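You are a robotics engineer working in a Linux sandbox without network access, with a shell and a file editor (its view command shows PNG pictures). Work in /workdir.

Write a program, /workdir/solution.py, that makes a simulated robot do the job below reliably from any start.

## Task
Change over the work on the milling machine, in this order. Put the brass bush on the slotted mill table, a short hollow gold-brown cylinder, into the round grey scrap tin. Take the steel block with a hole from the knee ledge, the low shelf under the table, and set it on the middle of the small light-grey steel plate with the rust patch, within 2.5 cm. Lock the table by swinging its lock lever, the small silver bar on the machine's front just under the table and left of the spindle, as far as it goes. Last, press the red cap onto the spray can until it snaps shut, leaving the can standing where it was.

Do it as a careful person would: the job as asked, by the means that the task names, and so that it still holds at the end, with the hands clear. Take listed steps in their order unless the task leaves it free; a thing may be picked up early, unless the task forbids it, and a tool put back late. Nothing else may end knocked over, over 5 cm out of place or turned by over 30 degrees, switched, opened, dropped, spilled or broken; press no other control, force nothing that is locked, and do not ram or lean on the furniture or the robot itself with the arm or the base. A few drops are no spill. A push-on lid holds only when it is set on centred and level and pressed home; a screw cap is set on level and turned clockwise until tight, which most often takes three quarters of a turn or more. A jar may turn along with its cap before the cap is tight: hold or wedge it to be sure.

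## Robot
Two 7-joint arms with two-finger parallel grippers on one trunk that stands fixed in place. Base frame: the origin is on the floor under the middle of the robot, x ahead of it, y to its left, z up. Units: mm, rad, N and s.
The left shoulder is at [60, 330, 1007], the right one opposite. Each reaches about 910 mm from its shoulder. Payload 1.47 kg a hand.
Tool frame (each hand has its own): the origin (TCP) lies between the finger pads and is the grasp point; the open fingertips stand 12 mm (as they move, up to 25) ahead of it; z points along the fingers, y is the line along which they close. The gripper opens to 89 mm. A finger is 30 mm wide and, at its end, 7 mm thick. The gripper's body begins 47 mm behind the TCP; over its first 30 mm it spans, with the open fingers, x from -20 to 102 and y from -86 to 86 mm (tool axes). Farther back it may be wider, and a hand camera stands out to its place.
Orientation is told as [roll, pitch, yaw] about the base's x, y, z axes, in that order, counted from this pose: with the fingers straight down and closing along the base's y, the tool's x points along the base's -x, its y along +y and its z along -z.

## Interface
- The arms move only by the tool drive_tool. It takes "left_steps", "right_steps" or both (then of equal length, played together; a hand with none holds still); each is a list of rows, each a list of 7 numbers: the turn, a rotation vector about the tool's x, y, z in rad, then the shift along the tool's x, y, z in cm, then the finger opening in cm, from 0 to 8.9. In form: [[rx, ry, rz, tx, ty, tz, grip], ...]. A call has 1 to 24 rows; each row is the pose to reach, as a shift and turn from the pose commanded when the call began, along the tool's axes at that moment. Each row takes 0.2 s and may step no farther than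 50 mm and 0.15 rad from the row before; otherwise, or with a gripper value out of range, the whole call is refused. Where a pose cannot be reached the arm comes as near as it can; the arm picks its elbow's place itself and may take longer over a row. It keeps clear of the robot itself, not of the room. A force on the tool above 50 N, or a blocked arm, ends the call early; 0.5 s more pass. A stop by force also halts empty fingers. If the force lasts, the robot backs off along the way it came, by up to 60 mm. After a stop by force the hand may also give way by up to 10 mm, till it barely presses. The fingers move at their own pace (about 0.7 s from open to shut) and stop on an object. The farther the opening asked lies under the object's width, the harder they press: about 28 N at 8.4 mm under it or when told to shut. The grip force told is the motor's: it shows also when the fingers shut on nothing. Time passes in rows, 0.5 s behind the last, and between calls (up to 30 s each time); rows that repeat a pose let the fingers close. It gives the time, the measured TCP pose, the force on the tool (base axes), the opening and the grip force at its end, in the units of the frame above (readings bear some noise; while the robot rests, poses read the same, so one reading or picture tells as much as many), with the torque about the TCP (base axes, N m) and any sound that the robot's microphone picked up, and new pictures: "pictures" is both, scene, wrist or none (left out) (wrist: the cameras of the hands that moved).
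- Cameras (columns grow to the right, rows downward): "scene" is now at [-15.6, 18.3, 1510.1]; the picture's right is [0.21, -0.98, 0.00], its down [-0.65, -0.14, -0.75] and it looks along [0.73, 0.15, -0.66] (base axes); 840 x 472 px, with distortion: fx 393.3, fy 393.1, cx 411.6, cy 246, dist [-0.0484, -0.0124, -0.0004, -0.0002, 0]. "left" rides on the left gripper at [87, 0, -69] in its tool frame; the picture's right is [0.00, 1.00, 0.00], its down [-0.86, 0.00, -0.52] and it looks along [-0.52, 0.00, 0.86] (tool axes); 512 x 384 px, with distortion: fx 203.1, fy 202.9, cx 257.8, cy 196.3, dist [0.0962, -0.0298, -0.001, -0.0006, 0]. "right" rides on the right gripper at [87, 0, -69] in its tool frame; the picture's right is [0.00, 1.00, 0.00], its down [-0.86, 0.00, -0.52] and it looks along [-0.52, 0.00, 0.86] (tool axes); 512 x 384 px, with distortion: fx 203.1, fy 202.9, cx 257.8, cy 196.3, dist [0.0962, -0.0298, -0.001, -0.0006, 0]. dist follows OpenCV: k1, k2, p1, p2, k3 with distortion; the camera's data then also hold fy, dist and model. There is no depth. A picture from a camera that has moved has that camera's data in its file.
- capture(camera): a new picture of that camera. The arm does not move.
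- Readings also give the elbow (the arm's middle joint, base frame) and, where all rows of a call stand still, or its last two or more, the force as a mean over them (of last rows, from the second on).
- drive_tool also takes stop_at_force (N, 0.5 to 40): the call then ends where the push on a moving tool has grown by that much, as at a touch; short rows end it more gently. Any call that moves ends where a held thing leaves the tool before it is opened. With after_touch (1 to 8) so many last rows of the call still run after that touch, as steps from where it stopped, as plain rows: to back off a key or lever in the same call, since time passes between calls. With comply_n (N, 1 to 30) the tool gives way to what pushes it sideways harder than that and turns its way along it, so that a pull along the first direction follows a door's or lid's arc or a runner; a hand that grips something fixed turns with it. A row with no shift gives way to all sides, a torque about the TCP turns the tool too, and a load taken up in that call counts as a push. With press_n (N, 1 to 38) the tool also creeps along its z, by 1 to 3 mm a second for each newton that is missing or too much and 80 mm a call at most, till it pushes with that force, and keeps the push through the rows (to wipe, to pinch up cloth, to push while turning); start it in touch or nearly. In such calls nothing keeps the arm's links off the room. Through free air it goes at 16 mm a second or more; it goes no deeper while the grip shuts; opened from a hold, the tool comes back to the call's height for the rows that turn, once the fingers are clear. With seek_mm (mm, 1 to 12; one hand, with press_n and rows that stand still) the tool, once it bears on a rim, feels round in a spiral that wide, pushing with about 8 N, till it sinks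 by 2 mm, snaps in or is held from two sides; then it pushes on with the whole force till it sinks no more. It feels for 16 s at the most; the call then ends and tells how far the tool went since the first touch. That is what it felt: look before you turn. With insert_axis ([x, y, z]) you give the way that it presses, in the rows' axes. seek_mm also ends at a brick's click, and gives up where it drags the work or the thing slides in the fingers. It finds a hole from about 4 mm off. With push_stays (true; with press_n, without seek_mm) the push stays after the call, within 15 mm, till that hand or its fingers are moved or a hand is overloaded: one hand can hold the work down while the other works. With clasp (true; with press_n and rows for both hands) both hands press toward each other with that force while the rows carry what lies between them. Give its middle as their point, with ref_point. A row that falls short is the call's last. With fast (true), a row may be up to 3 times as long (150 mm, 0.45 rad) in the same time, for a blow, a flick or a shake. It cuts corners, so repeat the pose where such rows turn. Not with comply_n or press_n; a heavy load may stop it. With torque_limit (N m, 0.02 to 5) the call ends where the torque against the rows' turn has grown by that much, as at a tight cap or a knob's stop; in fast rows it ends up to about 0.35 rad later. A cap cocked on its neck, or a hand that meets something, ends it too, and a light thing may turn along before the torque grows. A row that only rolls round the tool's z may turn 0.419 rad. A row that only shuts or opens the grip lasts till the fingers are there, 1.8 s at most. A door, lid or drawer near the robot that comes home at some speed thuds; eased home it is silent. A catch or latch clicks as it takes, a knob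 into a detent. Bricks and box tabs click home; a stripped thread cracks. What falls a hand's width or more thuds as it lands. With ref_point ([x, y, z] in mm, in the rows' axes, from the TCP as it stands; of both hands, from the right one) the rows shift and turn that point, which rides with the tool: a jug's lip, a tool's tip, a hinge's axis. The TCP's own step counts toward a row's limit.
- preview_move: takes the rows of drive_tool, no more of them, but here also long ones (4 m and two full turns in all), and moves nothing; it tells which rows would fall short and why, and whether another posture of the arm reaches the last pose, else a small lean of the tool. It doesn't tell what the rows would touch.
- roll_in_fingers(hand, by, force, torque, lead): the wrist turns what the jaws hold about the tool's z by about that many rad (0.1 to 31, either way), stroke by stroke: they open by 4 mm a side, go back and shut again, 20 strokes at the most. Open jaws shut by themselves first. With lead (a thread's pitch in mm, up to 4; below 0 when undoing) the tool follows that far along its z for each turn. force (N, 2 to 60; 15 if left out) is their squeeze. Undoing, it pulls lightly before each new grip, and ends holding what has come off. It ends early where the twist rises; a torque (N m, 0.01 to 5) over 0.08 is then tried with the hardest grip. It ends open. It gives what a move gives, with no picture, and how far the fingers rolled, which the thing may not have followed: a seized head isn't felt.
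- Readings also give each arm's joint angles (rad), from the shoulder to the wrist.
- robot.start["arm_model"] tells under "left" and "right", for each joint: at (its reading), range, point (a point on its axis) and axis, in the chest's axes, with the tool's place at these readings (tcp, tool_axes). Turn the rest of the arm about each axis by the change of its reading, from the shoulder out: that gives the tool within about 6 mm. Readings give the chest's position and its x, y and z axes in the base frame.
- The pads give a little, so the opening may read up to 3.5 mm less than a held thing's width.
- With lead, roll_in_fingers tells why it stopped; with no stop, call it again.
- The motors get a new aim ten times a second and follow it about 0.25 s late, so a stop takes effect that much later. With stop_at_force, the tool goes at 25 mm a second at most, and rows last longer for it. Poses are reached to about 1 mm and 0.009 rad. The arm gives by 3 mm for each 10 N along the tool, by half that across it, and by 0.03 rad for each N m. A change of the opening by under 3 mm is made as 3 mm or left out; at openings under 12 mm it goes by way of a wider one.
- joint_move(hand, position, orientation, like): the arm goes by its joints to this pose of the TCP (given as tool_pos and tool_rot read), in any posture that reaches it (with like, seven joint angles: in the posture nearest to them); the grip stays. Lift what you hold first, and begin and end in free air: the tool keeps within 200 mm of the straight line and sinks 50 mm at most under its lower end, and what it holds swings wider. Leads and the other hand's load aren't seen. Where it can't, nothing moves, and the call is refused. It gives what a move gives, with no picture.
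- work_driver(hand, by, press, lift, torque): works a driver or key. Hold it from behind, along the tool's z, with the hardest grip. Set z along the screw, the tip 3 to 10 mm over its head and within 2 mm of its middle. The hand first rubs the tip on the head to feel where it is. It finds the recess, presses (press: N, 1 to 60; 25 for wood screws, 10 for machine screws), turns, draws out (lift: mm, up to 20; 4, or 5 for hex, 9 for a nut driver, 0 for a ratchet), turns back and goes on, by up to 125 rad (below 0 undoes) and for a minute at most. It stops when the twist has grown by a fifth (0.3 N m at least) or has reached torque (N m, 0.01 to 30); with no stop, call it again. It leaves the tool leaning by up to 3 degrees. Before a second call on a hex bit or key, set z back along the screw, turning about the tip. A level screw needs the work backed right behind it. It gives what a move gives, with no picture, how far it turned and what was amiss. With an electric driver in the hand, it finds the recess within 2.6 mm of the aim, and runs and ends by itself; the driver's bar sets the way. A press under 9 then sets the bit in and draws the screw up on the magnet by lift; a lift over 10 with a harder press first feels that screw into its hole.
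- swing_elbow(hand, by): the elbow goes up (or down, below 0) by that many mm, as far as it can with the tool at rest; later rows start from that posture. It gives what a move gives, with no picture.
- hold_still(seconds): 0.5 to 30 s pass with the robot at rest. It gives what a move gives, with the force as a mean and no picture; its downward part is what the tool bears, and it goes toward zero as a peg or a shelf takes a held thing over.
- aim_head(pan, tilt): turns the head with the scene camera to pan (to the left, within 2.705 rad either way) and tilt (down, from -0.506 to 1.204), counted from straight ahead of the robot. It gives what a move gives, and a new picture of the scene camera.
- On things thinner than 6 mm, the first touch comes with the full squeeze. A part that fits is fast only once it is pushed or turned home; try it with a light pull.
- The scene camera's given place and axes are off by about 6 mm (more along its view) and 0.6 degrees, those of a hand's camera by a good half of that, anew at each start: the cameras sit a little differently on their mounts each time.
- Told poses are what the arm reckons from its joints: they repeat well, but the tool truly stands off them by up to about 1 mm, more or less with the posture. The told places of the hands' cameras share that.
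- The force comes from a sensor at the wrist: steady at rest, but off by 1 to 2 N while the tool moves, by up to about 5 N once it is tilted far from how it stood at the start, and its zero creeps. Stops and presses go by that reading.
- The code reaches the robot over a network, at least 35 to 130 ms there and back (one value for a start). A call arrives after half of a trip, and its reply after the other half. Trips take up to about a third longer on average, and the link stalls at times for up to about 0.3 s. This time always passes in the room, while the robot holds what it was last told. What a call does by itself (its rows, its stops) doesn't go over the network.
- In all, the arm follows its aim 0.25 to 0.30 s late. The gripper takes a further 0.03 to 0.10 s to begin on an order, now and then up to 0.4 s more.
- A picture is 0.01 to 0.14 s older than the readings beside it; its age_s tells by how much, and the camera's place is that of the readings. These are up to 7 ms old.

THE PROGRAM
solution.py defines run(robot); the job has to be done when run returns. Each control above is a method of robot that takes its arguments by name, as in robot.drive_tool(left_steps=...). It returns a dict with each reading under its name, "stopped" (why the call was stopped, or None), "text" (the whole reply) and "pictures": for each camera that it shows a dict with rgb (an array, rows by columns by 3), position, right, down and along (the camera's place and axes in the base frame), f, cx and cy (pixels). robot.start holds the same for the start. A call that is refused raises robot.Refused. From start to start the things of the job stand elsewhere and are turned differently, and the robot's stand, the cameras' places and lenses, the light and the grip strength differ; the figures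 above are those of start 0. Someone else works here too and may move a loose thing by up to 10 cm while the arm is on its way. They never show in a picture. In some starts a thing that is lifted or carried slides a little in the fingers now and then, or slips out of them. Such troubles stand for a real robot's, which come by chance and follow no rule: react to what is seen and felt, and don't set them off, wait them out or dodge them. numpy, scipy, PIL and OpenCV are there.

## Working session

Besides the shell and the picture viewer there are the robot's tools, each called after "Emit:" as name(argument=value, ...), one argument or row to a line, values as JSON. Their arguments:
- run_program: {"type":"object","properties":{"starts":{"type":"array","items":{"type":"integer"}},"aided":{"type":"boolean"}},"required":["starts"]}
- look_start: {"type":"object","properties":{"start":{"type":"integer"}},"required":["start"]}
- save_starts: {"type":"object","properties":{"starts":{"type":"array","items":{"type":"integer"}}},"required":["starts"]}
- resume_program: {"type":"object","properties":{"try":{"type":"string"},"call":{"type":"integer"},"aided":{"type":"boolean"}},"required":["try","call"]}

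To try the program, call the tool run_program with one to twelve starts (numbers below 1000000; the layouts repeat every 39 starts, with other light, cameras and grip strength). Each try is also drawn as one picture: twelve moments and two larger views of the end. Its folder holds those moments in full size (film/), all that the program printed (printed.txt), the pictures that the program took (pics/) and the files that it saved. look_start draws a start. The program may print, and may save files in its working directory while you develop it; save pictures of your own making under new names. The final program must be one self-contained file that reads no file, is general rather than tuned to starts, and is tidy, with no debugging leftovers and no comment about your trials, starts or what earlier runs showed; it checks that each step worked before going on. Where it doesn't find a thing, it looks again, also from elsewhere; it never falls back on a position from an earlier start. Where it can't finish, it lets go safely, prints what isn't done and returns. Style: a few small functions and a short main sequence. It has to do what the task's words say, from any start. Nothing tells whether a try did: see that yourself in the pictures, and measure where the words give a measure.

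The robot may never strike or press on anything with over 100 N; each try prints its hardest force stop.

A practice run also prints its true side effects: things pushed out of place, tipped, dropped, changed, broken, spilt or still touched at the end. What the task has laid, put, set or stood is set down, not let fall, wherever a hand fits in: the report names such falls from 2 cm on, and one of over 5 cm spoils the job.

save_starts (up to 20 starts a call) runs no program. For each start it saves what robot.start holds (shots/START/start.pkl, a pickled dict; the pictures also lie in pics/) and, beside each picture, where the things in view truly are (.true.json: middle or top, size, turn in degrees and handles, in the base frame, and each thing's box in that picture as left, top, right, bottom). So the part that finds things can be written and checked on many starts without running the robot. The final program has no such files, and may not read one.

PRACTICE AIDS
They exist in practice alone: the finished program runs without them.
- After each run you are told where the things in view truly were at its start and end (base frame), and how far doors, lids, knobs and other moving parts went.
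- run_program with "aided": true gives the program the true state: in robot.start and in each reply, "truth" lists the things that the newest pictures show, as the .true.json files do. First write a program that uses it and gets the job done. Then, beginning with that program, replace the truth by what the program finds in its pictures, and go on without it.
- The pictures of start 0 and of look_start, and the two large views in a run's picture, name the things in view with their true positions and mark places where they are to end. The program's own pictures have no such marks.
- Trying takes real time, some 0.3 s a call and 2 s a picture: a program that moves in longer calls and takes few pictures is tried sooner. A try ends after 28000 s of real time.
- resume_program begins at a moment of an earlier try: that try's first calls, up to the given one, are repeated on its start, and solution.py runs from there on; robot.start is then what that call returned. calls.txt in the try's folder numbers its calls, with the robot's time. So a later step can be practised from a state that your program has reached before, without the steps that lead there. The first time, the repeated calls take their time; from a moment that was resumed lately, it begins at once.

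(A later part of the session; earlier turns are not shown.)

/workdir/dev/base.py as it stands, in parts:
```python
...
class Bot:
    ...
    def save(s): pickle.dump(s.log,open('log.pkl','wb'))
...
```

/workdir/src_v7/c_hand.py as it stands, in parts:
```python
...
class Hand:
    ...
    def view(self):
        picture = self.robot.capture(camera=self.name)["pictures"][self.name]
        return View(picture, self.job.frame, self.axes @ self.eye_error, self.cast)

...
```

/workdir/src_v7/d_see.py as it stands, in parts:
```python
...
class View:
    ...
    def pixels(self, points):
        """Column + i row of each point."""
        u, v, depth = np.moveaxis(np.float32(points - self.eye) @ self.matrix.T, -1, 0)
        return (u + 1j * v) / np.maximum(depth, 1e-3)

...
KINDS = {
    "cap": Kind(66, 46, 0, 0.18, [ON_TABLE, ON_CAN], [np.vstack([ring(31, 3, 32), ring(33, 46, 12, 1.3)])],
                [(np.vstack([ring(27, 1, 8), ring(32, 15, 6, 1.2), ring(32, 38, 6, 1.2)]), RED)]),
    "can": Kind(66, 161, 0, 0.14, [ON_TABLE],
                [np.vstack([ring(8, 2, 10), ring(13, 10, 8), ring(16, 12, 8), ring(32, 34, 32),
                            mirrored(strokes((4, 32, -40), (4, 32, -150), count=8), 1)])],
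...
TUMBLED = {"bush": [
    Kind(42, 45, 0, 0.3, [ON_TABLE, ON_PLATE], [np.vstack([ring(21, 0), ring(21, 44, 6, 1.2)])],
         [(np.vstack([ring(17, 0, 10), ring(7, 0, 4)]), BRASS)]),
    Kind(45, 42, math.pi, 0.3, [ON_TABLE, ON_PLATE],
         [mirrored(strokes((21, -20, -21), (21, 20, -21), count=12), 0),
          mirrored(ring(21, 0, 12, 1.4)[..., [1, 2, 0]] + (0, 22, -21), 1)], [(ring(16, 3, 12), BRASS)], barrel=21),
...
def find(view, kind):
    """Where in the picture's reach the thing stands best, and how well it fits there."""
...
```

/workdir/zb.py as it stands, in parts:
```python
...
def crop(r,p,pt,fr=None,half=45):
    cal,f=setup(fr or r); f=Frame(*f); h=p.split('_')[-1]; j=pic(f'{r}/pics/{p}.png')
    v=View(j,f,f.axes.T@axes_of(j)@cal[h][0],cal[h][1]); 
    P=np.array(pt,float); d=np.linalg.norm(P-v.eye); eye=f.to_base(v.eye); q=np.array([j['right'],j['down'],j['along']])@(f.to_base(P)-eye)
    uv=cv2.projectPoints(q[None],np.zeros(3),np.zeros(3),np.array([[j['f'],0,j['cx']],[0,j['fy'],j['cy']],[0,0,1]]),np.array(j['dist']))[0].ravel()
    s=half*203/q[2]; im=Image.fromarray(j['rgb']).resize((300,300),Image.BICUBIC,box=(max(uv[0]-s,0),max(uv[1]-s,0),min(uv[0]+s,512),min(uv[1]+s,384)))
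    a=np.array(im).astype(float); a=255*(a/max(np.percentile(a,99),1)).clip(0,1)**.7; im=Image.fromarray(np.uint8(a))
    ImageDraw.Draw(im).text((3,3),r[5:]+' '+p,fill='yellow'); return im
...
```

Emit:
run_program(
  starts=[454,455,456,457,458,459,460,461,462,463,464,465],
)

```text
start 454: the program ran to its end; ended at 248 s after 144 calls; force stops 0; side effects: none; picture: runs/057_start454/film.png
truly, at the start (base frame, mm): blind bush middle [665.0, 178.0, 978.0], turned -90.0 degrees; scrap tin middle [621.0, 301.0, 970.0], turned 173.0 degrees; half-chamfered steel block middle [503.0, 177.0, 746.0], turned 12.0 degrees; steel plate middle [665.0, 178.0, 948.0], turned -90.0 degrees; table lock lever middle [570.0, 165.0, 815.0], turned to 0.0 degrees (shut 0.0, open 70.0); penetrating oil can middle [703.0, -215.0, 1021.0], turned 21.0 degrees; mains switch middle [558.0, -25.0, 1422.0], turned to 90.0 degrees (shut 0.0, open 90.0); lid middle [605.0, -130.0, 963.0], turned -90.0 degrees; quill lock lever middle [693.0, -98.0, 1332.0], turned to 0.0 degrees (shut 0.0, open 80.0); spindle middle [725.0, 30.0, 1168.0], turned to 0.0 degrees (shut 0.0, open 360.0); quill middle [725.0, 30.0, 1292.0], slid to -0.0 (shut 0.0, open 60.0)
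truly, at the end (base frame, mm): blind bush middle [618.0, 298.0, 974.0], turned -70.0 degrees; scrap tin middle [618.0, 299.0, 970.0], turned 173.0 degrees; half-chamfered steel block middle [664.0, 177.0, 974.0], turned 15.0 degrees; steel plate middle [665.0, 178.0, 948.0], turned -90.0 degrees; table lock lever middle [570.0, 172.0, 806.0], turned to 70.0 degrees (shut 0.0, open 70.0); penetrating oil can middle [703.0, -215.0, 1021.0], turned 21.0 degrees; green tray middle [50.0, -920.0, 914.0], turned -89.0 degrees
truly, parts that move: table lock lever turns from 0 (shut) to 70 (open) degrees: 0 at the start, 0 to 70 on the way, 70 at the end; mains switch turns from 0 (shut) to 90 (open) degrees: 90 at the start, 90 to 90 on the way, 90 at the end; quill lock lever turns from 0 (shut) to 80 (open) degrees: 0 at the start, 0 to 0 on the way, 0 at the end; spindle turns from 0 (shut) to 360 (open) degrees: 0 at the start, 0 to 0 on the way, 0 at the end; quill slides from 0 (shut) to 60 (open) mm: -0 at the start, -0 to -0 on the way, -0 at the end; saddle lock lever turns from 0 (shut) to 70 (open) degrees: 0 at the start, 0 to 0 on the way, 0 at the end; mill table slides from -60 (shut) to 60 (open) mm: 0 at the start, 0 to 0 on the way, 0 at the end; right table handwheel turns from 0 (shut) to 360 (open) degrees: 0 at the start, 0 to 0 on the way, 0 at the end
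All done.

start 455: the program ran to its end; ended at 236 s after 138 calls; force stops 0; side effects: none; picture: runs/057_start455/film.png
truly, at the start (base frame, mm): blind bush middle [665.0, 304.0, 978.0], turned -90.0 degrees; scrap tin middle [648.0, 414.0, 970.0], turned 92.0 degrees; half-chamfered steel block middle [492.0, 215.0, 746.0], turned -76.0 degrees; steel plate middle [665.0, 304.0, 948.0], turned -90.0 degrees; table lock lever middle [570.0, 215.0, 815.0], turned to 0.0 degrees (shut 0.0, open 70.0); penetrating oil can middle [646.0, -222.0, 1021.0], turned -69.0 degrees; mains switch middle [558.0, 25.0, 1422.0], turned to 90.0 degrees (shut 0.0, open 90.0); lid middle [605.0, -80.0, 963.0], turned -90.0 degrees; quill lock lever middle [693.0, -48.0, 1332.0], turned to 0.0 degrees (shut 0.0, open 80.0); spindle middle [725.0, 80.0, 1168.0], turned to 0.0 degrees (shut 0.0, open 360.0); quill middle [725.0, 80.0, 1292.0], slid to -0.0 (shut 0.0, open 60.0)
truly, at the end (base frame, mm): blind bush middle [660.0, 422.0, 970.0], turned -43.0 degrees; scrap tin middle [653.0, 416.0, 970.0], turned 92.0 degrees; half-chamfered steel block middle [665.0, 303.0, 974.0], turned -64.0 degrees; steel plate middle [665.0, 304.0, 948.0], turned -90.0 degrees; table lock lever middle [570.0, 222.0, 806.0], turned to 70.0 degrees (shut 0.0, open 70.0); penetrating oil can middle [645.0, -224.0, 1021.0], turned -69.0 degrees; green tray middle [50.0, -870.0, 914.0], turned -89.0 degrees; red tray middle [330.0, -870.0, 914.0], turned -91.0 degrees; plug gauge middle [-126.0, -799.0, 908.0], turned -75.0 degrees
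truly, parts that move: table lock lever turns from 0 (shut) to 70 (open) degrees: 0 at the start, 0 to 70 on the way, 70 at the end; mains switch turns from 0 (shut) to 90 (open) degrees: 90 at the start, 90 to 90 on the way, 90 at the end; quill lock lever turns from 0 (shut) to 80 (open) degrees: 0 at the start, 0 to 0 on the way, 0 at the end; spindle turns from 0 (shut) to 360 (open) degrees: 0 at the start, 0 to 0 on the way, 0 at the end; quill slides from 0 (shut) to 60 (open) mm: -0 at the start, -0 to -0 on the way, -0 at the end; saddle lock lever turns from 0 (shut) to 70 (open) degrees: 0 at the start, 0 to 0 on the way, 0 at the end; mill table slides from -60 (shut) to 60 (open) mm: 0 at the start, 0 to 0 on the way, 0 at the end; right table handwheel turns from 0 (shut) to 360 (open) degrees: 0 at the start, 0 to 0 on the way, 0 at the end
scrap_bush: the left hand did not get through (stopped in row 6 (left hand): the held thing left the tool; the commanded pose is now the measured one)
All done.

start 456: the program ran to its end; ended at 269 s after 155 calls; force stops 0; side effects: none; picture: runs/057_start456/film.png
truly, at the start (base frame, mm): blind bush middle [665.0, 180.0, 978.0], turned -90.0 degrees; scrap tin middle [685.0, 345.0, 970.0], turned -160.0 degrees; half-chamfered steel block middle [523.0, 168.0, 747.0], turned 10.0 degrees; steel plate middle [665.0, 180.0, 948.0], turned -90.0 degrees; table lock lever middle [570.0, 165.0, 815.0], turned to 0.0 degrees (shut 0.0, open 70.0); penetrating oil can middle [772.0, -205.0, 1021.0], turned 47.0 degrees; quill lock lever middle [693.0, -98.0, 1332.0], turned to 0.0 degrees (shut 0.0, open 80.0); lid middle [605.0, -130.0, 963.0], turned -90.0 degrees; quill middle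 [725.0, 30.0, 1292.0], slid to -0.0 (shut 0.0, open 60.0); spindle middle [725.0, 30.0, 1168.0], turned to 0.0 degrees (shut 0.0, open 360.0)
truly, at the end (base frame, mm): blind bush middle [680.0, 346.0, 974.0], turned -76.0 degrees; scrap tin middle [682.0, 346.0, 970.0], turned -161.0 degrees; half-chamfered steel block middle [665.0, 181.0, 974.0], turned 11.0 degrees; steel plate middle [665.0, 180.0, 948.0], turned -90.0 degrees; table lock lever middle [570.0, 172.0, 806.0], turned to 70.0 degrees (shut 0.0, open 70.0); penetrating oil can middle [772.0, -205.0, 1021.0], turned 47.0 degrees; raw steel block middle [373.0, -840.0, 922.0], turned -89.0 degrees; raw steel block middle [285.0, -920.0, 922.0], turned -95.0 degrees; green tray middle [50.0, -920.0, 914.0], turned -89.0 degrees; red tray middle [330.0, -920.0, 914.0], turned -91.0 degrees; raw steel block middle [373.0, -920.0, 922.0], turned -86.0 degrees; raw steel block middle [373.0, -1000.0, 922.0], turned -83.0 degrees
truly, parts that move: table lock lever turns from 0 (shut) to 70 (open) degrees: 0 at the start, 0 to 70 on the way, 70 at the end; quill lock lever turns from 0 (shut) to 80 (open) degrees: 0 at the start, 0 to 0 on the way, 0 at the end; quill slides from 0 (shut) to 60 (open) mm: -0 at the start, -0 to -0 on the way, -0 at the end; spindle turns from 0 (shut) to 360 (open) degrees: 0 at the start, 0 to 0 on the way, 0 at the end; saddle lock lever turns from 0 (shut) to 70 (open) degrees: 0 at the start, 0 to 0 on the way, 0 at the end; mill table slides from -60 (shut) to 60 (open) mm: 0 at the start, 0 to 0 on the way, 0 at the end; right table handwheel turns from 0 (shut) to 360 (open) degrees: 0 at the start, 0 to 0 on the way, 0 at the end; left table handwheel turns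 from 0 (shut) to 360 (open) degrees: 0 at the start, 0 to 0 on the way, 0 at the end
All done.

start 457: the program ran to its end; ended at 202 s after 117 calls; force stops 0; side effects: none; picture: runs/057_start457/film.png
truly, at the start (base frame, mm): blind bush middle [665.0, 303.0, 978.0], turned -90.0 degrees; scrap tin middle [751.0, 433.0, 970.0], turned 21.0 degrees; half-chamfered steel block middle [492.0, 215.0, 746.0], turned -76.0 degrees; steel plate middle [665.0, 303.0, 948.0], turned -90.0 degrees; table lock lever middle [570.0, 215.0, 815.0], turned to 0.0 degrees (shut 0.0, open 70.0); penetrating oil can middle [587.0, -176.0, 1021.0], turned 140.0 degrees; mains switch middle [558.0, 25.0, 1422.0], turned to 90.0 degrees (shut 0.0, open 90.0); speed dial middle [558.0, 25.0, 1475.0], turned to 0.0 degrees (shut -50.0, open 50.0); lid middle [605.0, -80.0, 963.0], turned -90.0 degrees; stop button middle [561.0, -5.0, 1540.0], slid to -0.0 (shut 0.0, open 5.0); start button middle [561.0, 55.0, 1540.0], slid to -0.0 (shut 0.0, open 5.0); spindle middle [725.0, 80.0, 1168.0], turned to 0.0 degrees (shut 0.0, open 360.0); quill middle [725.0, 80.0, 1292.0], slid to -0.0 (shut 0.0, open 60.0)
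truly, at the end (base frame, mm): blind bush middle [744.0, 434.0, 973.0], turned -170.0 degrees; scrap tin middle [754.0, 435.0, 970.0], turned 20.0 degrees; half-chamfered steel block middle [492.0, 215.0, 746.0], turned -76.0 degrees; steel plate middle [665.0, 303.0, 948.0], turned -90.0 degrees; table lock lever middle [570.0, 215.0, 815.0], turned to 0.0 degrees (shut 0.0, open 70.0); penetrating oil can middle [587.0, -176.0, 1021.0], turned 140.0 degrees; raw steel block middle [373.0, -790.0, 922.0], turned -89.0 degrees; green tray middle [50.0, -870.0, 914.0], turned -89.0 degrees; red tray middle [330.0, -870.0, 914.0], turned -91.0 degrees; plug gauge middle [-126.0, -799.0, 908.0], turned -75.0 degrees
truly, parts that move: table lock lever turns from 0 (shut) to 70 (open) degrees: 0 at the start, 0 to 0 on the way, 0 at the end; mains switch turns from 0 (shut) to 90 (open) degrees: 90 at the start, 90 to 90 on the way, 90 at the end; speed dial turns from -50 (shut) to 50 (open) degrees: 0 at the start, 0 to 0 on the way, 0 at the end; stop button slides from 0 (shut) to 5 (open) mm: -0 at the start, -0 to -0 on the way, -0 at the end; start button slides from 0 (shut) to 5 (open) mm: -0 at the start, -0 to -0 on the way, -0 at the end; spindle turns from 0 (shut) to 360 (open) degrees: 0 at the start, 0 to 0 on the way, 0 at the end; quill slides from 0 (shut) to 60 (open) mm: -0 at the start, -0 to -0 on the way, -0 at the end; saddle lock lever turns from 0 (shut) to 70 (open) degrees: 0 at the start, 0 to 0 on the way, 0 at the end
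scrap_bush: the left hand did not get through (stopped in row 7 (left hand): the held thing left the tool; the commanded pose is now the measured one)
scrap_bush: did not find the bush
scrap_bush: did not find the bush
scrap_bush: did not find the bush
scrap_bush: did not find the bush
Not done: bush into the tin; block onto the plate; lock the table; cap onto the can

start 458: the program ran to its end; ended at 251 s after 141 calls; force stops 0; side effects: none; picture: runs/057_start458/film.png
truly, at the start (base frame, mm): blind bush middle [665.0, 245.0, 978.0], turned -90.0 degrees; scrap tin middle [645.0, 394.0, 970.0], turned -90.0 degrees; half-chamfered steel block middle [492.0, 165.0, 746.0], turned -76.0 degrees; steel plate middle [665.0, 245.0, 948.0], turned -90.0 degrees; table lock lever middle [570.0, 165.0, 815.0], turned to 0.0 degrees (shut 0.0, open 70.0); penetrating oil can middle [744.0, -265.0, 1021.0], turned -57.0 degrees; mains switch middle [558.0, -25.0, 1422.0], turned to 90.0 degrees (shut 0.0, open 90.0); speed dial middle [558.0, -25.0, 1475.0], turned to 0.0 degrees (shut -50.0, open 50.0); lid middle [605.0, -130.0, 963.0], turned -90.0 degrees; quill lock lever middle [693.0, -98.0, 1332.0], turned to 0.0 degrees (shut 0.0, open 80.0); spindle middle [725.0, 30.0, 1168.0], turned to 0.0 degrees (shut 0.0, open 360.0); quill middle [725.0, 30.0, 1292.0], slid to -0.0 (shut 0.0, open 60.0)
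truly, at the end (base frame, mm): blind bush middle [644.0, 396.0, 974.0], turned -74.0 degrees; scrap tin middle [643.0, 395.0, 970.0], turned -90.0 degrees; half-chamfered steel block middle [664.0, 246.0, 974.0], turned -98.0 degrees; steel plate middle [665.0, 245.0, 948.0], turned -90.0 degrees; table lock lever middle [570.0, 172.0, 806.0], turned to 70.0 degrees (shut 0.0, open 70.0); penetrating oil can middle [744.0, -267.0, 1021.0], turned -57.0 degrees; green tray middle [50.0, -920.0, 914.0], turned -89.0 degrees
truly, parts that move: table lock lever turns from 0 (shut) to 70 (open) degrees: 0 at the start, 0 to 70 on the way, 70 at the end; mains switch turns from 0 (shut) to 90 (open) degrees: 90 at the start, 90 to 90 on the way, 90 at the end; speed dial turns from -50 (shut) to 50 (open) degrees: 0 at the start, 0 to 0 on the way, 0 at the end; quill lock lever turns from 0 (shut) to 80 (open) degrees: 0 at the start, 0 to 0 on the way, 0 at the end; spindle turns from 0 (shut) to 360 (open) degrees: 0 at the start, 0 to 0 on the way, 0 at the end; quill slides from 0 (shut) to 60 (open) mm: -0 at the start, -0 to -0 on the way, -0 at the end; saddle lock lever turns from 0 (shut) to 70 (open) degrees: 0 at the start, 0 to 0 on the way, 0 at the end; mill table slides from -60 (shut) to 60 (open) mm: 0 at the start, 0 to 0 on the way, 0 at the end
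All done.

start 459: the program ran to its end; ended at 244 s after 145 calls; force stops 0; side effects: none; picture: runs/057_start459/film.png
truly, at the start (base frame, mm): blind bush middle [665.0, 303.0, 978.0], turned -90.0 degrees; scrap tin middle [645.0, 452.0, 970.0], turned -90.0 degrees; half-chamfered steel block middle [492.0, 215.0, 746.0], turned -76.0 degrees; steel plate middle [665.0, 303.0, 948.0], turned -90.0 degrees; table lock lever middle [570.0, 215.0, 815.0], turned to 0.0 degrees (shut 0.0, open 70.0); penetrating oil can middle [679.0, -245.0, 1021.0], turned 29.0 degrees; mains switch middle [558.0, 25.0, 1422.0], turned to 90.0 degrees (shut 0.0, open 90.0); quill lock lever middle [693.0, -48.0, 1332.0], turned to 0.0 degrees (shut 0.0, open 80.0); lid middle [605.0, -80.0, 963.0], turned -90.0 degrees; quill middle [725.0, 80.0, 1292.0], slid to -0.0 (shut 0.0, open 60.0); spindle middle [725.0, 80.0, 1168.0], turned to 0.0 degrees (shut 0.0, open 360.0)
truly, at the end (base frame, mm): blind bush middle [646.0, 455.0, 974.0], turned -75.0 degrees; scrap tin middle [645.0, 453.0, 970.0], turned -90.0 degrees; half-chamfered steel block middle [663.0, 303.0, 974.0], turned -92.0 degrees; steel plate middle [665.0, 303.0, 948.0], turned -90.0 degrees; table lock lever middle [570.0, 222.0, 806.0], turned to 70.0 degrees (shut 0.0, open 70.0); penetrating oil can middle [678.0, -244.0, 1021.0], turned 30.0 degrees; raw steel block middle [285.0, -790.0, 922.0], turned -98.0 degrees; green tray middle [50.0, -870.0, 914.0], turned -89.0 degrees; red tray middle [330.0, -870.0, 914.0], turned -91.0 degrees; plug gauge middle [-126.0, -799.0, 908.0], turned -75.0 degrees
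truly, parts that move: table lock lever turns from 0 (shut) to 70 (open) degrees: 0 at the start, 0 to 70 on the way, 70 at the end; mains switch turns from 0 (shut) to 90 (open) degrees: 90 at the start, 90 to 90 on the way, 90 at the end; quill lock lever turns from 0 (shut) to 80 (open) degrees: 0 at the start, 0 to 0 on the way, 0 at the end; quill slides from 0 (shut) to 60 (open) mm: -0 at the start, -0 to -0 on the way, -0 at the end; spindle turns from 0 (shut) to 360 (open) degrees: 0 at the start, 0 to 0 on the way, 0 at the end; saddle lock lever turns from 0 (shut) to 70 (open) degrees: 0 at the start, 0 to 0 on the way, 0 at the end; mill table slides from -60 (shut) to 60 (open) mm: 0 at the start, 0 to 0 on the way, 0 at the end; right table handwheel turns from 0 (shut) to 360 (open) degrees: 0 at the start, 0 to 0 on the way, 0 at the end
All done.

start 460: the program ran to its end; ended at 247 s after 146 calls; force stops 0; side effects: none; picture: runs/057_start460/film.png
truly, at the start (base frame, mm): blind bush middle [715.0, 225.0, 978.0], turned -90.0 degrees; scrap tin middle [636.0, 436.0, 970.0], turned -8.0 degrees; half-chamfered steel block middle [542.0, 215.0, 746.0], turned -76.0 degrees; steel plate middle [715.0, 225.0, 948.0], turned -90.0 degrees; table lock lever middle [620.0, 215.0, 815.0], turned to 0.0 degrees (shut 0.0, open 70.0); penetrating oil can middle [796.0, -159.0, 1021.0], turned 160.0 degrees; mains switch middle [608.0, 25.0, 1422.0], turned to 90.0 degrees (shut 0.0, open 90.0); quill lock lever middle [743.0, -48.0, 1332.0], turned to 0.0 degrees (shut 0.0, open 80.0); lid middle [655.0, -80.0, 963.0], turned -90.0 degrees; speed dial middle [608.0, 25.0, 1475.0], turned to 0.0 degrees (shut -50.0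, open 50.0); spindle middle [775.0, 80.0, 1168.0], turned to 0.0 degrees (shut 0.0, open 360.0); quill middle [775.0, 80.0, 1292.0], slid to -0.0 (shut 0.0, open 60.0); stop button middle [611.0, -5.0, 1540.0], slid to -0.0 (shut 0.0, open 5.0); start button middle [611.0, 55.0, 1540.0], slid to -0.0 (shut 0.0, open 5.0); saddle lock lever middle [613.0, -122.0, 805.0], turned to 0.0 degrees (shut 0.0, open 70.0); flat file middle [781.0, -326.0, 947.0], turned -94.0 degrees
truly, at the end (base frame, mm): blind bush middle [635.0, 439.0, 974.0], turned -69.0 degrees; scrap tin middle [636.0, 437.0, 970.0], turned -8.0 degrees; half-chamfered steel block middle [713.0, 226.0, 974.0], turned -99.0 degrees; steel plate middle [715.0, 225.0, 948.0], turned -90.0 degrees; table lock lever middle [620.0, 222.0, 806.0], turned to 70.0 degrees (shut 0.0, open 70.0); penetrating oil can middle [796.0, -159.0, 1021.0], turned 160.0 degrees; raw steel block middle [335.0, -790.0, 922.0], turned -98.0 degrees; green tray middle [100.0, -870.0, 914.0], turned -89.0 degrees; raw steel block middle [335.0, -870.0, 922.0], turned -95.0 degrees; raw steel block middle [423.0, -790.0, 922.0], turned -89.0 degrees; plug gauge middle [-76.0, -799.0, 908.0], turned -75.0 degrees; red tray middle [380.0, -870.0, 914.0], turned -91.0 degrees; raw steel block middle [423.0, -870.0, 922.0], turned -86.0 degrees; raw steel block middle [423.0, -950.0, 922.0], turned -83.0 degrees
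truly, parts that move: table lock lever turns from 0 (shut) to 70 (open) degrees: 0 at the start, 0 to 70 on the way, 70 at the end; mains switch turns from 0 (shut) to 90 (open) degrees: 90 at the start, 90 to 90 on the way, 90 at the end; quill lock lever turns from 0 (shut) to 80 (open) degrees: 0 at the start, 0 to 0 on the way, 0 at the end; speed dial turns from -50 (shut) to 50 (open) degrees: 0 at the start, 0 to 0 on the way, 0 at the end; spindle turns from 0 (shut) to 360 (open) degrees: 0 at the start, 0 to 0 on the way, 0 at the end; quill slides from 0 (shut) to 60 (open) mm: -0 at the start, -0 to -0 on the way, -0 at the end; stop button slides from 0 (shut) to 5 (open) mm: -0 at the start, -0 to -0 on the way, -0 at the end; start button slides from 0 (shut) to 5 (open) mm: -0 at the start, -0 to -0 on the way, -0 at the end
All done.

start 461: the program ran to its end; ended at 258 s after 153 calls; force stops 0; side effects: none; picture: runs/057_start461/film.png
truly, at the start (base frame, mm): blind bush middle [615.0, 246.0, 978.0], turned -90.0 degrees; scrap tin middle [593.0, 364.0, 970.0], turned 15.0 degrees; half-chamfered steel block middle [487.0, 169.0, 747.0], turned 95.0 degrees; steel plate middle [615.0, 246.0, 948.0], turned -90.0 degrees; table lock lever middle [520.0, 165.0, 815.0], turned to 0.0 degrees (shut 0.0, open 70.0); penetrating oil can middle [693.0, -218.0, 1021.0], turned 54.0 degrees; mains switch middle [508.0, -25.0, 1422.0], turned to 90.0 degrees (shut 0.0, open 90.0); speed dial middle [508.0, -25.0, 1475.0], turned to 0.0 degrees (shut -50.0, open 50.0); stop button middle [511.0, -55.0, 1540.0], slid to -0.0 (shut 0.0, open 5.0); start button middle [511.0, 5.0, 1540.0], slid to -0.0 (shut 0.0, open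 5.0); quill lock lever middle [643.0, -98.0, 1332.0], turned to 0.0 degrees (shut 0.0, open 80.0); quill middle [675.0, 30.0, 1292.0], slid to -0.0 (shut 0.0, open 60.0); spindle middle [675.0, 30.0, 1168.0], turned to 0.0 degrees (shut 0.0, open 360.0); lid middle [555.0, -130.0, 963.0], turned -90.0 degrees
truly, at the end (base frame, mm): blind bush middle [593.0, 361.0, 974.0], turned -75.0 degrees; scrap tin middle [593.0, 362.0, 970.0], turned 14.0 degrees; half-chamfered steel block middle [616.0, 246.0, 974.0], turned 107.0 degrees; steel plate middle [615.0, 246.0, 948.0], turned -90.0 degrees; table lock lever middle [520.0, 172.0, 806.0], turned to 70.0 degrees (shut 0.0, open 70.0); penetrating oil can middle [693.0, -218.0, 1021.0], turned 54.0 degrees; raw steel block middle [323.0, -840.0, 922.0], turned -89.0 degrees; red tray middle [280.0, -920.0, 914.0], turned -91.0 degrees; raw steel block middle [323.0, -920.0, 922.0], turned -86.0 degrees; green tray middle [0.0, -920.0, 914.0], turned -89.0 degrees; raw steel block middle [323.0, -1000.0, 922.0], turned -83.0 degrees
truly, parts that move: table lock lever turns from 0 (shut) to 70 (open) degrees: 0 at the start, 0 to 70 on the way, 70 at the end; mains switch turns from 0 (shut) to 90 (open) degrees: 90 at the start, 90 to 90 on the way, 90 at the end; speed dial turns from -50 (shut) to 50 (open) degrees: 0 at the start, 0 to 0 on the way, 0 at the end; stop button slides from 0 (shut) to 5 (open) mm: -0 at the start, -0 to -0 on the way, -0 at the end; start button slides from 0 (shut) to 5 (open) mm: -0 at the start, -0 to -0 on the way, -0 at the end; quill lock lever turns from 0 (shut) to 80 (open) degrees: 0 at the start, 0 to 0 on the way, 0 at the end; quill slides from 0 (shut) to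 60 (open) mm: -0 at the start, -0 to -0 on the way, -0 at the end; spindle turns from 0 (shut) to 360 (open) degrees: 0 at the start, 0 to 0 on the way, 0 at the end
All done.

start 462: the program ran to its end; ended at 260 s after 149 calls; force stops 0; side effects: none; picture: runs/057_start462/film.png
truly, at the start (base frame, mm): blind bush middle [665.0, 185.0, 978.0], turned -90.0 degrees; scrap tin middle [647.0, 348.0, 970.0], turned -98.0 degrees; half-chamfered steel block middle [535.0, 168.0, 747.0], turned -81.0 degrees; steel plate middle [665.0, 185.0, 948.0], turned -90.0 degrees; table lock lever middle [570.0, 165.0, 815.0], turned to 0.0 degrees (shut 0.0, open 70.0); penetrating oil can middle [756.0, -235.0, 1021.0], turned -154.0 degrees; mains switch middle [558.0, -25.0, 1422.0], turned to 90.0 degrees (shut 0.0, open 90.0); quill lock lever middle [693.0, -98.0, 1332.0], turned to 0.0 degrees (shut 0.0, open 80.0)
truly, at the end (base frame, mm): blind bush middle [643.0, 348.0, 974.0], turned -76.0 degrees; scrap tin middle [645.0, 348.0, 970.0], turned -98.0 degrees; half-chamfered steel block middle [665.0, 185.0, 974.0], turned -78.0 degrees; steel plate middle [665.0, 185.0, 948.0], turned -90.0 degrees; table lock lever middle [570.0, 172.0, 806.0], turned to 70.0 degrees (shut 0.0, open 70.0); penetrating oil can middle [756.0, -235.0, 1021.0], turned -154.0 degrees; raw steel block middle [373.0, -840.0, 922.0], turned -89.0 degrees; green tray middle [50.0, -920.0, 914.0], turned -89.0 degrees; red tray middle [330.0, -920.0, 914.0], turned -91.0 degrees; raw steel block middle [373.0, -920.0, 922.0], turned -86.0 degrees
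truly, parts that move: table lock lever turns from 0 (shut) to 70 (open) degrees: 0 at the start, 0 to 70 on the way, 70 at the end; mains switch turns from 0 (shut) to 90 (open) degrees: 90 at the start, 90 to 90 on the way, 90 at the end; quill lock lever turns from 0 (shut) to 80 (open) degrees: 0 at the start, 0 to 0 on the way, 0 at the end; quill slides from 0 (shut) to 60 (open) mm: -0 at the start, -0 to -0 on the way, -0 at the end; spindle turns from 0 (shut) to 360 (open) degrees: 0 at the start, 0 to 0 on the way, 0 at the end; saddle lock lever turns from 0 (shut) to 70 (open) degrees: 0 at the start, 0 to 0 on the way, 0 at the end; mill table slides from -60 (shut) to 60 (open) mm: 0 at the start, 0 to 0 on the way, 0 at the end; right table handwheel turns from 0 (shut) to 360 (open) degrees: 0 at the start, 0 to 0 on the way, 0 at the end
All done.

start 463: the program ran to its end; ended at 256 s after 146 calls; force stops 0; side effects: none; picture: runs/057_start463/film.png
truly, at the start (base frame, mm): blind bush middle [715.0, 172.0, 978.0], turned -90.0 degrees; scrap tin middle [798.0, 388.0, 970.0], turned -128.0 degrees; half-chamfered steel block middle [542.0, 165.0, 746.0], turned -76.0 degrees; steel plate middle [715.0, 172.0, 948.0], turned -90.0 degrees; table lock lever middle [620.0, 165.0, 815.0], turned to 0.0 degrees (shut 0.0, open 70.0); penetrating oil can middle [669.0, -277.0, 1021.0], turned -75.0 degrees; mains switch middle [608.0, -25.0, 1422.0], turned to 90.0 degrees (shut 0.0, open 90.0); lid middle [655.0, -130.0, 963.0], turned -90.0 degrees; quill lock lever middle [743.0, -98.0, 1332.0], turned to 0.0 degrees (shut 0.0, open 80.0); spindle middle [775.0, 30.0, 1168.0], turned to 0.0 degrees (shut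 0.0, open 360.0); quill middle [775.0, 30.0, 1292.0], slid to -0.0 (shut 0.0, open 60.0)
truly, at the end (base frame, mm): blind bush middle [798.0, 388.0, 974.0], turned -74.0 degrees; scrap tin middle [797.0, 390.0, 970.0], turned -128.0 degrees; half-chamfered steel block middle [714.0, 173.0, 974.0], turned -103.0 degrees; steel plate middle [715.0, 172.0, 948.0], turned -90.0 degrees; table lock lever middle [620.0, 172.0, 806.0], turned to 70.0 degrees (shut 0.0, open 70.0); penetrating oil can middle [668.0, -277.0, 1021.0], turned -75.0 degrees; green tray middle [100.0, -920.0, 914.0], turned -89.0 degrees; raw steel block middle [423.0, -840.0, 922.0], turned -89.0 degrees; plug gauge middle [-76.0, -849.0, 908.0], turned -75.0 degrees; red tray middle [380.0, -920.0, 914.0], turned -91.0 degrees
truly, parts that move: table lock lever turns from 0 (shut) to 70 (open) degrees: 0 at the start, 0 to 70 on the way, 70 at the end; mains switch turns from 0 (shut) to 90 (open) degrees: 90 at the start, 90 to 90 on the way, 90 at the end; quill lock lever turns from 0 (shut) to 80 (open) degrees: 0 at the start, 0 to 0 on the way, 0 at the end; spindle turns from 0 (shut) to 360 (open) degrees: 0 at the start, 0 to 0 on the way, 0 at the end; quill slides from 0 (shut) to 60 (open) mm: -0 at the start, -0 to -0 on the way, -0 at the end; saddle lock lever turns from 0 (shut) to 70 (open) degrees: 0 at the start, 0 to 0 on the way, 0 at the end; mill table slides from -60 (shut) to 60 (open) mm: 0 at the start, 0 to 0 on the way, 0 at the end; right table handwheel turns from 0 (shut) to 360 (open) degrees: 0 at the start, 0 to 0 on the way, 0 at the end
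All done.

start 464: the program ran to its end; ended at 244 s after 142 calls; force stops 0; side effects: none; picture: runs/057_start464/film.png
truly, at the start (base frame, mm): blind bush middle [715.0, 252.0, 978.0], turned -90.0 degrees; scrap tin middle [761.0, 399.0, 970.0], turned 96.0 degrees; half-chamfered steel block middle [582.0, 168.0, 747.0], turned -96.0 degrees; steel plate middle [715.0, 252.0, 948.0], turned -90.0 degrees; table lock lever middle [620.0, 165.0, 815.0], turned to 0.0 degrees (shut 0.0, open 70.0); penetrating oil can middle [811.0, -266.0, 1021.0], turned -53.0 degrees; mains switch middle [608.0, -25.0, 1422.0], turned to 90.0 degrees (shut 0.0, open 90.0); speed dial middle [608.0, -25.0, 1475.0], turned to 0.0 degrees (shut -50.0, open 50.0); lid middle [655.0, -130.0, 963.0], turned -90.0 degrees
truly, at the end (base frame, mm): blind bush middle [762.0, 401.0, 974.0], turned -77.0 degrees; scrap tin middle [760.0, 400.0, 970.0], turned 96.0 degrees; half-chamfered steel block middle [716.0, 253.0, 974.0], turned -97.0 degrees; steel plate middle [715.0, 252.0, 948.0], turned -90.0 degrees; table lock lever middle [620.0, 172.0, 806.0], turned to 70.0 degrees (shut 0.0, open 70.0); penetrating oil can middle [811.0, -267.0, 1021.0], turned -53.0 degrees; raw steel block middle [335.0, -840.0, 922.0], turned -98.0 degrees; green tray middle [100.0, -920.0, 914.0], turned -89.0 degrees; raw steel block middle [335.0, -920.0, 922.0], turned -95.0 degrees; raw steel block middle [423.0, -840.0, 922.0], turned -89.0 degrees; plug gauge middle [-76.0, -849.0, 908.0], turned -75.0 degrees; red tray middle [380.0, -920.0, 914.0], turned -91.0 degrees; raw steel block middle [423.0, -920.0, 922.0], turned -86.0 degrees; raw steel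 block middle [335.0, -1000.0, 922.0], turned -92.0 degrees
truly, parts that move: table lock lever turns from 0 (shut) to 70 (open) degrees: 0 at the start, 0 to 70 on the way, 70 at the end; mains switch turns from 0 (shut) to 90 (open) degrees: 90 at the start, 90 to 90 on the way, 90 at the end; speed dial turns from -50 (shut) to 50 (open) degrees: 0 at the start, 0 to 0 on the way, 0 at the end; spindle turns from 0 (shut) to 360 (open) degrees: 0 at the start, 0 to 0 on the way, 0 at the end; quill slides from 0 (shut) to 60 (open) mm: -0 at the start, -0 to -0 on the way, -0 at the end; saddle lock lever turns from 0 (shut) to 70 (open) degrees: 0 at the start, 0 to 0 on the way, 0 at the end; mill table slides from -60 (shut) to 60 (open) mm: 0 at the start, 0 to 0 on the way, 0 at the end; right table handwheel turns from 0 (shut) to 360 (open) degrees: 0 at the start, 0 to 0 on the way, 0 at the end
All done.

start 465: the program ran to its end; ended at 279 s after 155 calls; force stops 0; side effects: none; picture: runs/057_start465/film.png
truly, at the start (base frame, mm): blind bush middle [665.0, 246.0, 978.0], turned -90.0 degrees; scrap tin middle [706.0, 389.0, 970.0], turned 40.0 degrees; half-chamfered steel block middle [468.0, 171.0, 746.0], turned 2.0 degrees; steel plate middle [665.0, 246.0, 948.0], turned -90.0 degrees; table lock lever middle [570.0, 165.0, 815.0], turned to 0.0 degrees (shut 0.0, open 70.0); penetrating oil can middle [757.0, -243.0, 1021.0], turned 172.0 degrees; mains switch middle [558.0, -25.0, 1422.0], turned to 90.0 degrees (shut 0.0, open 90.0); quill lock lever middle [693.0, -98.0, 1332.0], turned to 0.0 degrees (shut 0.0, open 80.0); quill middle [725.0, 30.0, 1292.0], slid to -0.0 (shut 0.0, open 60.0);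 lid middle [605.0, -130.0, 963.0], turned -90.0 degrees; spindle middle [725.0, 30.0, 1168.0], turned to 0.0 degrees (shut 0.0, open 360.0)
truly, at the end (base frame, mm): blind bush middle [705.0, 392.0, 974.0], turned -75.0 degrees; scrap tin middle [704.0, 390.0, 970.0], turned 40.0 degrees; half-chamfered steel block middle [665.0, 247.0, 974.0], turned 43.0 degrees; steel plate middle [665.0, 246.0, 948.0], turned -90.0 degrees; table lock lever middle [570.0, 172.0, 806.0], turned to 70.0 degrees (shut 0.0, open 70.0); penetrating oil can middle [758.0, -243.0, 1021.0], turned 172.0 degrees; raw steel block middle [373.0, -840.0, 922.0], turned -89.0 degrees; green tray middle [50.0, -920.0, 914.0], turned -89.0 degrees; red tray middle [330.0, -920.0, 914.0], turned -91.0 degrees; raw steel block middle [373.0, -920.0, 922.0], turned -86.0 degrees; plug gauge middle [-126.0, -849.0, 908.0], turned -75.0 degrees
truly, parts that move: table lock lever turns from 0 (shut) to 70 (open) degrees: 0 at the start, 0 to 70 on the way, 70 at the end; mains switch turns from 0 (shut) to 90 (open) degrees: 90 at the start, 90 to 90 on the way, 90 at the end; quill lock lever turns from 0 (shut) to 80 (open) degrees: 0 at the start, 0 to 0 on the way, 0 at the end; quill slides from 0 (shut) to 60 (open) mm: -0 at the start, -0 to -0 on the way, -0 at the end; spindle turns from 0 (shut) to 360 (open) degrees: 0 at the start, 0 to 0 on the way, 0 at the end; saddle lock lever turns from 0 (shut) to 70 (open) degrees: 0 at the start, 0 to 0 on the way, 0 at the end; mill table slides from -60 (shut) to 60 (open) mm: 0 at the start, 0 to 0 on the way, 0 at the end; right table handwheel turns from 0 (shut) to 360 (open) degrees: 0 at the start, 0 to 0 on the way, 0 at the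 end
All done.
```

```bash
cd /workdir && export OMP_NUM_THREADS=1 && ls runs/057_start457/pics/*.png | xargs -n1 basename | tr '\n' ' '; echo; ls runs/057_start455/pics/*.png | xargs -n1 basename | tr '\n' ' '; cat > tinm.py <<'E'
import sys,glob,sb,numpy as np
from PIL import Image, ImageDraw
r=sys.argv[1]; names=sys.argv[2:]
tiles=[]
for n in names:
    p=glob.glob(f'{r}/pics/{n}_*.png')[0]; v=sb.view(r,p)
    pose,f=sb.find(v,sb.KINDS['tin'])
    if pose is None: continue
    out=[]
    for k in [sb.KINDS['bush'],*sb.TUMBLED['bush']]:
        q,g=sb.find(v,k); out.append((None if q is None else (q-pose)[:3].round().tolist(),round(float(g),2)))
    print(n,'eye',v.eye.round(),'tin',pose[:3].round(),round(float(f),2),out)
    c=v.pixels(pose[None,:3])[0]/2
    t=Image.open(p).convert('RGB').crop((int(c.real-50),int(c.imag-45),int(c.real+50),int(c.imag+55))).resize((375,375),Image.LANCZOS)
    ImageDraw.Draw(t).text((3,3),n,fill='yellow'); tiles.append(t)
W=4;H=(len(tiles)+W-1)//W
m=Image.new('RGB',(375*W,375*H))
for i,t in enumerate(tiles): m.paste(t,(375*(i%W),375*(i//W)))
m.save('v/a.png')
E
python tinm.py runs/057_start457 $(ls runs/057_start457/pics/*.png | xargs -n1 basename | cut -c1-3 | sed -n '7,14p')
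```

```text
000_left.png 000_right.png 000_scene.png 001_left.png 002_right.png 011_right.png 019_left.png 026_left.png 034_left.png 042_left.png 049_left.png 051_left.png 059_left.png 062_left.png 063_left.png 077_left.png 081_left.png 085_left.png 089_left.png 094_left.png 097_left.png 102_left.png 105_left.png 110_left.png 113_left.png 118_left.png 121_left.png 126_left.png 129_left.png 134_left.png 137_left.png 
000_left.png 000_right.png 000_scene.png 001_left.png 002_right.png 011_right.png 019_left.png 026_left.png 034_left.png 041_left.png 044_left.png 048_left.png 055_left.png 063_left.png 066_left.png 067_left.png 077_left.png 091_right.png 125_right.png 132_right.png 138_right.png 146_right.png 148_right.png 149_right.png 163_right.png 019 eye [-250.  260. 1267.] tin [  24.  348. 1000.] 0.52 [([-83.0, -129.0, 1.0], 0.46), ([-84.0, -129.0, 1.0], 0.42), ([-70.0, -132.0, -18.0], 0.42)]
026 eye [   0.  216. 1146.] tin [  27.  347. 1000.] 0.36 [([-86.0, -127.0, 1.0], 0.76), ([-85.0, -127.0, 1.0], 0.65), ([-103.0, -127.0, -18.0], 0.41)]
034 eye [   8.  216. 1148.] tin [  25.  349. 1000.] 0.34 [([-132.0, -118.0, 1.0], 0.2), ([-134.0, -126.0, 1.0], 0.29), ([-157.0, -113.0, -18.0], 0.31)]
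042 eye [-251.  260. 1267.] tin [  26.  349. 1000.] 0.55 [([-98.0, -50.0, 1.0], 0.18), ([-79.0, -45.0, 1.0], 0.27), ([-68.0, -45.0, -2.0], 0.38)]
049 eye [  15.  309. 1142.] tin [  27.  350. 1000.] 0.54 [([-51.0, -52.0, -15.0], 0.13), ([-46.0, -41.0, 1.0], 0.27), ([-53.0, -41.0, -18.0], 0.41)]
051 eye [  32.  318. 1135.] tin [  27.  351. 1000.] 0.58 [([-46.0, -50.0, -15.0], 0.15), ([-48.0, -40.0, 1.0], 0.24), ([-52.0, -42.0, -18.0], 0.36)]
059 eye [  41.  322. 1158.] tin [  27.  350. 1000.] 0.52 [([-88.0, -36.0, -15.0], 0.15), ([-75.0, -38.0, 1.0], 0.23), ([-95.0, -39.0, -18.0], 0.26)]
062 eye [  73.  357. 1178.] tin [  30.  353. 1000.] 0.32 [([-78.0, 1.0, -15.0], 0.16), ([-72.0, -31.0, -15.0], 0.21), ([-65.0, 3.0, -2.0], 0.24)]
```

View /workdir/v/a.png

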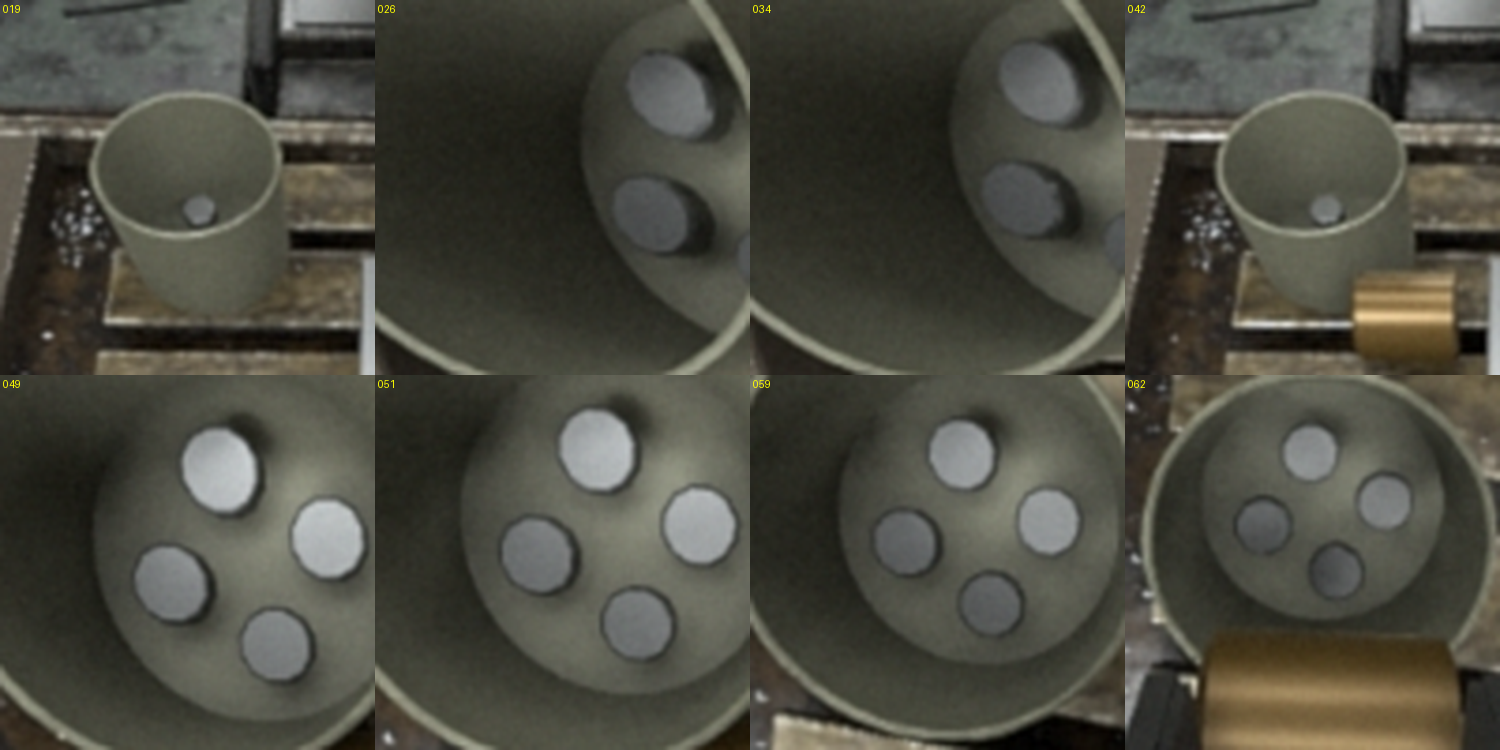

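```bash
cd /workdir && export OMP_NUM_THREADS=1 && python tinm.py runs/057_start457 077 081 085 089 094 097; cp v/a.png v/b.png; python tinm.py runs/057_start455 041 044 048; python - <<'E'
from PIL import Image
a=Image.open('/workdir/v/b.png');b=Image.open('/workdir/v/a.png')
m=Image.new('RGB',(1500,a.height+b.height)); m.paste(a,(0,0)); m.paste(b,(0,a.height)); m.save('/workdir/v/a.png')
E
```

```text
077 eye [-250.  260. 1267.] tin [  26.  350. 1000.] 0.53 [([-19.0, -2.0, 1.0], 0.08), ([-8.0, 4.0, -15.0], 0.17), ([-11.0, -3.0, -2.0], 0.13)]
081 eye [-250.  380. 1237.] tin [  28.  348. 1000.] 0.49 [([-6.0, 8.0, -15.0], 0.11), ([-10.0, 2.0, -15.0], 0.19), ([-15.0, 2.0, -2.0], 0.13)]
085 eye [-250.   30. 1267.] tin [ -32.  312. 1000.] 0.14 [([-113.0, 7.0, 1.0], 0.09), ([40.0, 25.0, 1.0], 0.21), ([-96.0, -516.0, -2.0], 0.12)]
089 eye [-249. -220. 1317.] tin [-105. -271. 1000.] 0.29 [([-30.0, -112.0, -15.0], 0.15), ([28.0, 164.0, -15.0], 0.17), ([35.0, 164.0, -18.0], 0.2)]
094 eye [-250.  260. 1267.] tin [  26.  350. 1000.] 0.54 [([-116.0, -398.0, 1.0], 0.08), ([-8.0, 3.0, -15.0], 0.17), ([-10.0, -3.0, -2.0], 0.14)]
097 eye [-250.  380. 1237.] tin [  25.  351. 1000.] 0.49 [([-3.0, 6.0, -15.0], 0.12), ([-6.0, -6.0, -15.0], 0.19), ([-12.0, -1.0, -2.0], 0.14)]
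041 eye [-251.  260. 1265.] tin [ -69.  340. 1000.] 0.47 [([1.0, 5.0, -15.0], 0.18), ([-4.0, 6.0, 1.0], 0.36), ([11.0, 8.0, -18.0], 0.52)]
044 eye [-251.  260. 1265.] tin [ -69.  340. 1000.] 0.45 [([-6.0, 5.0, 1.0], 0.22), ([-4.0, 5.0, 1.0], 0.38), ([11.0, 8.0, -18.0], 0.5)]
```

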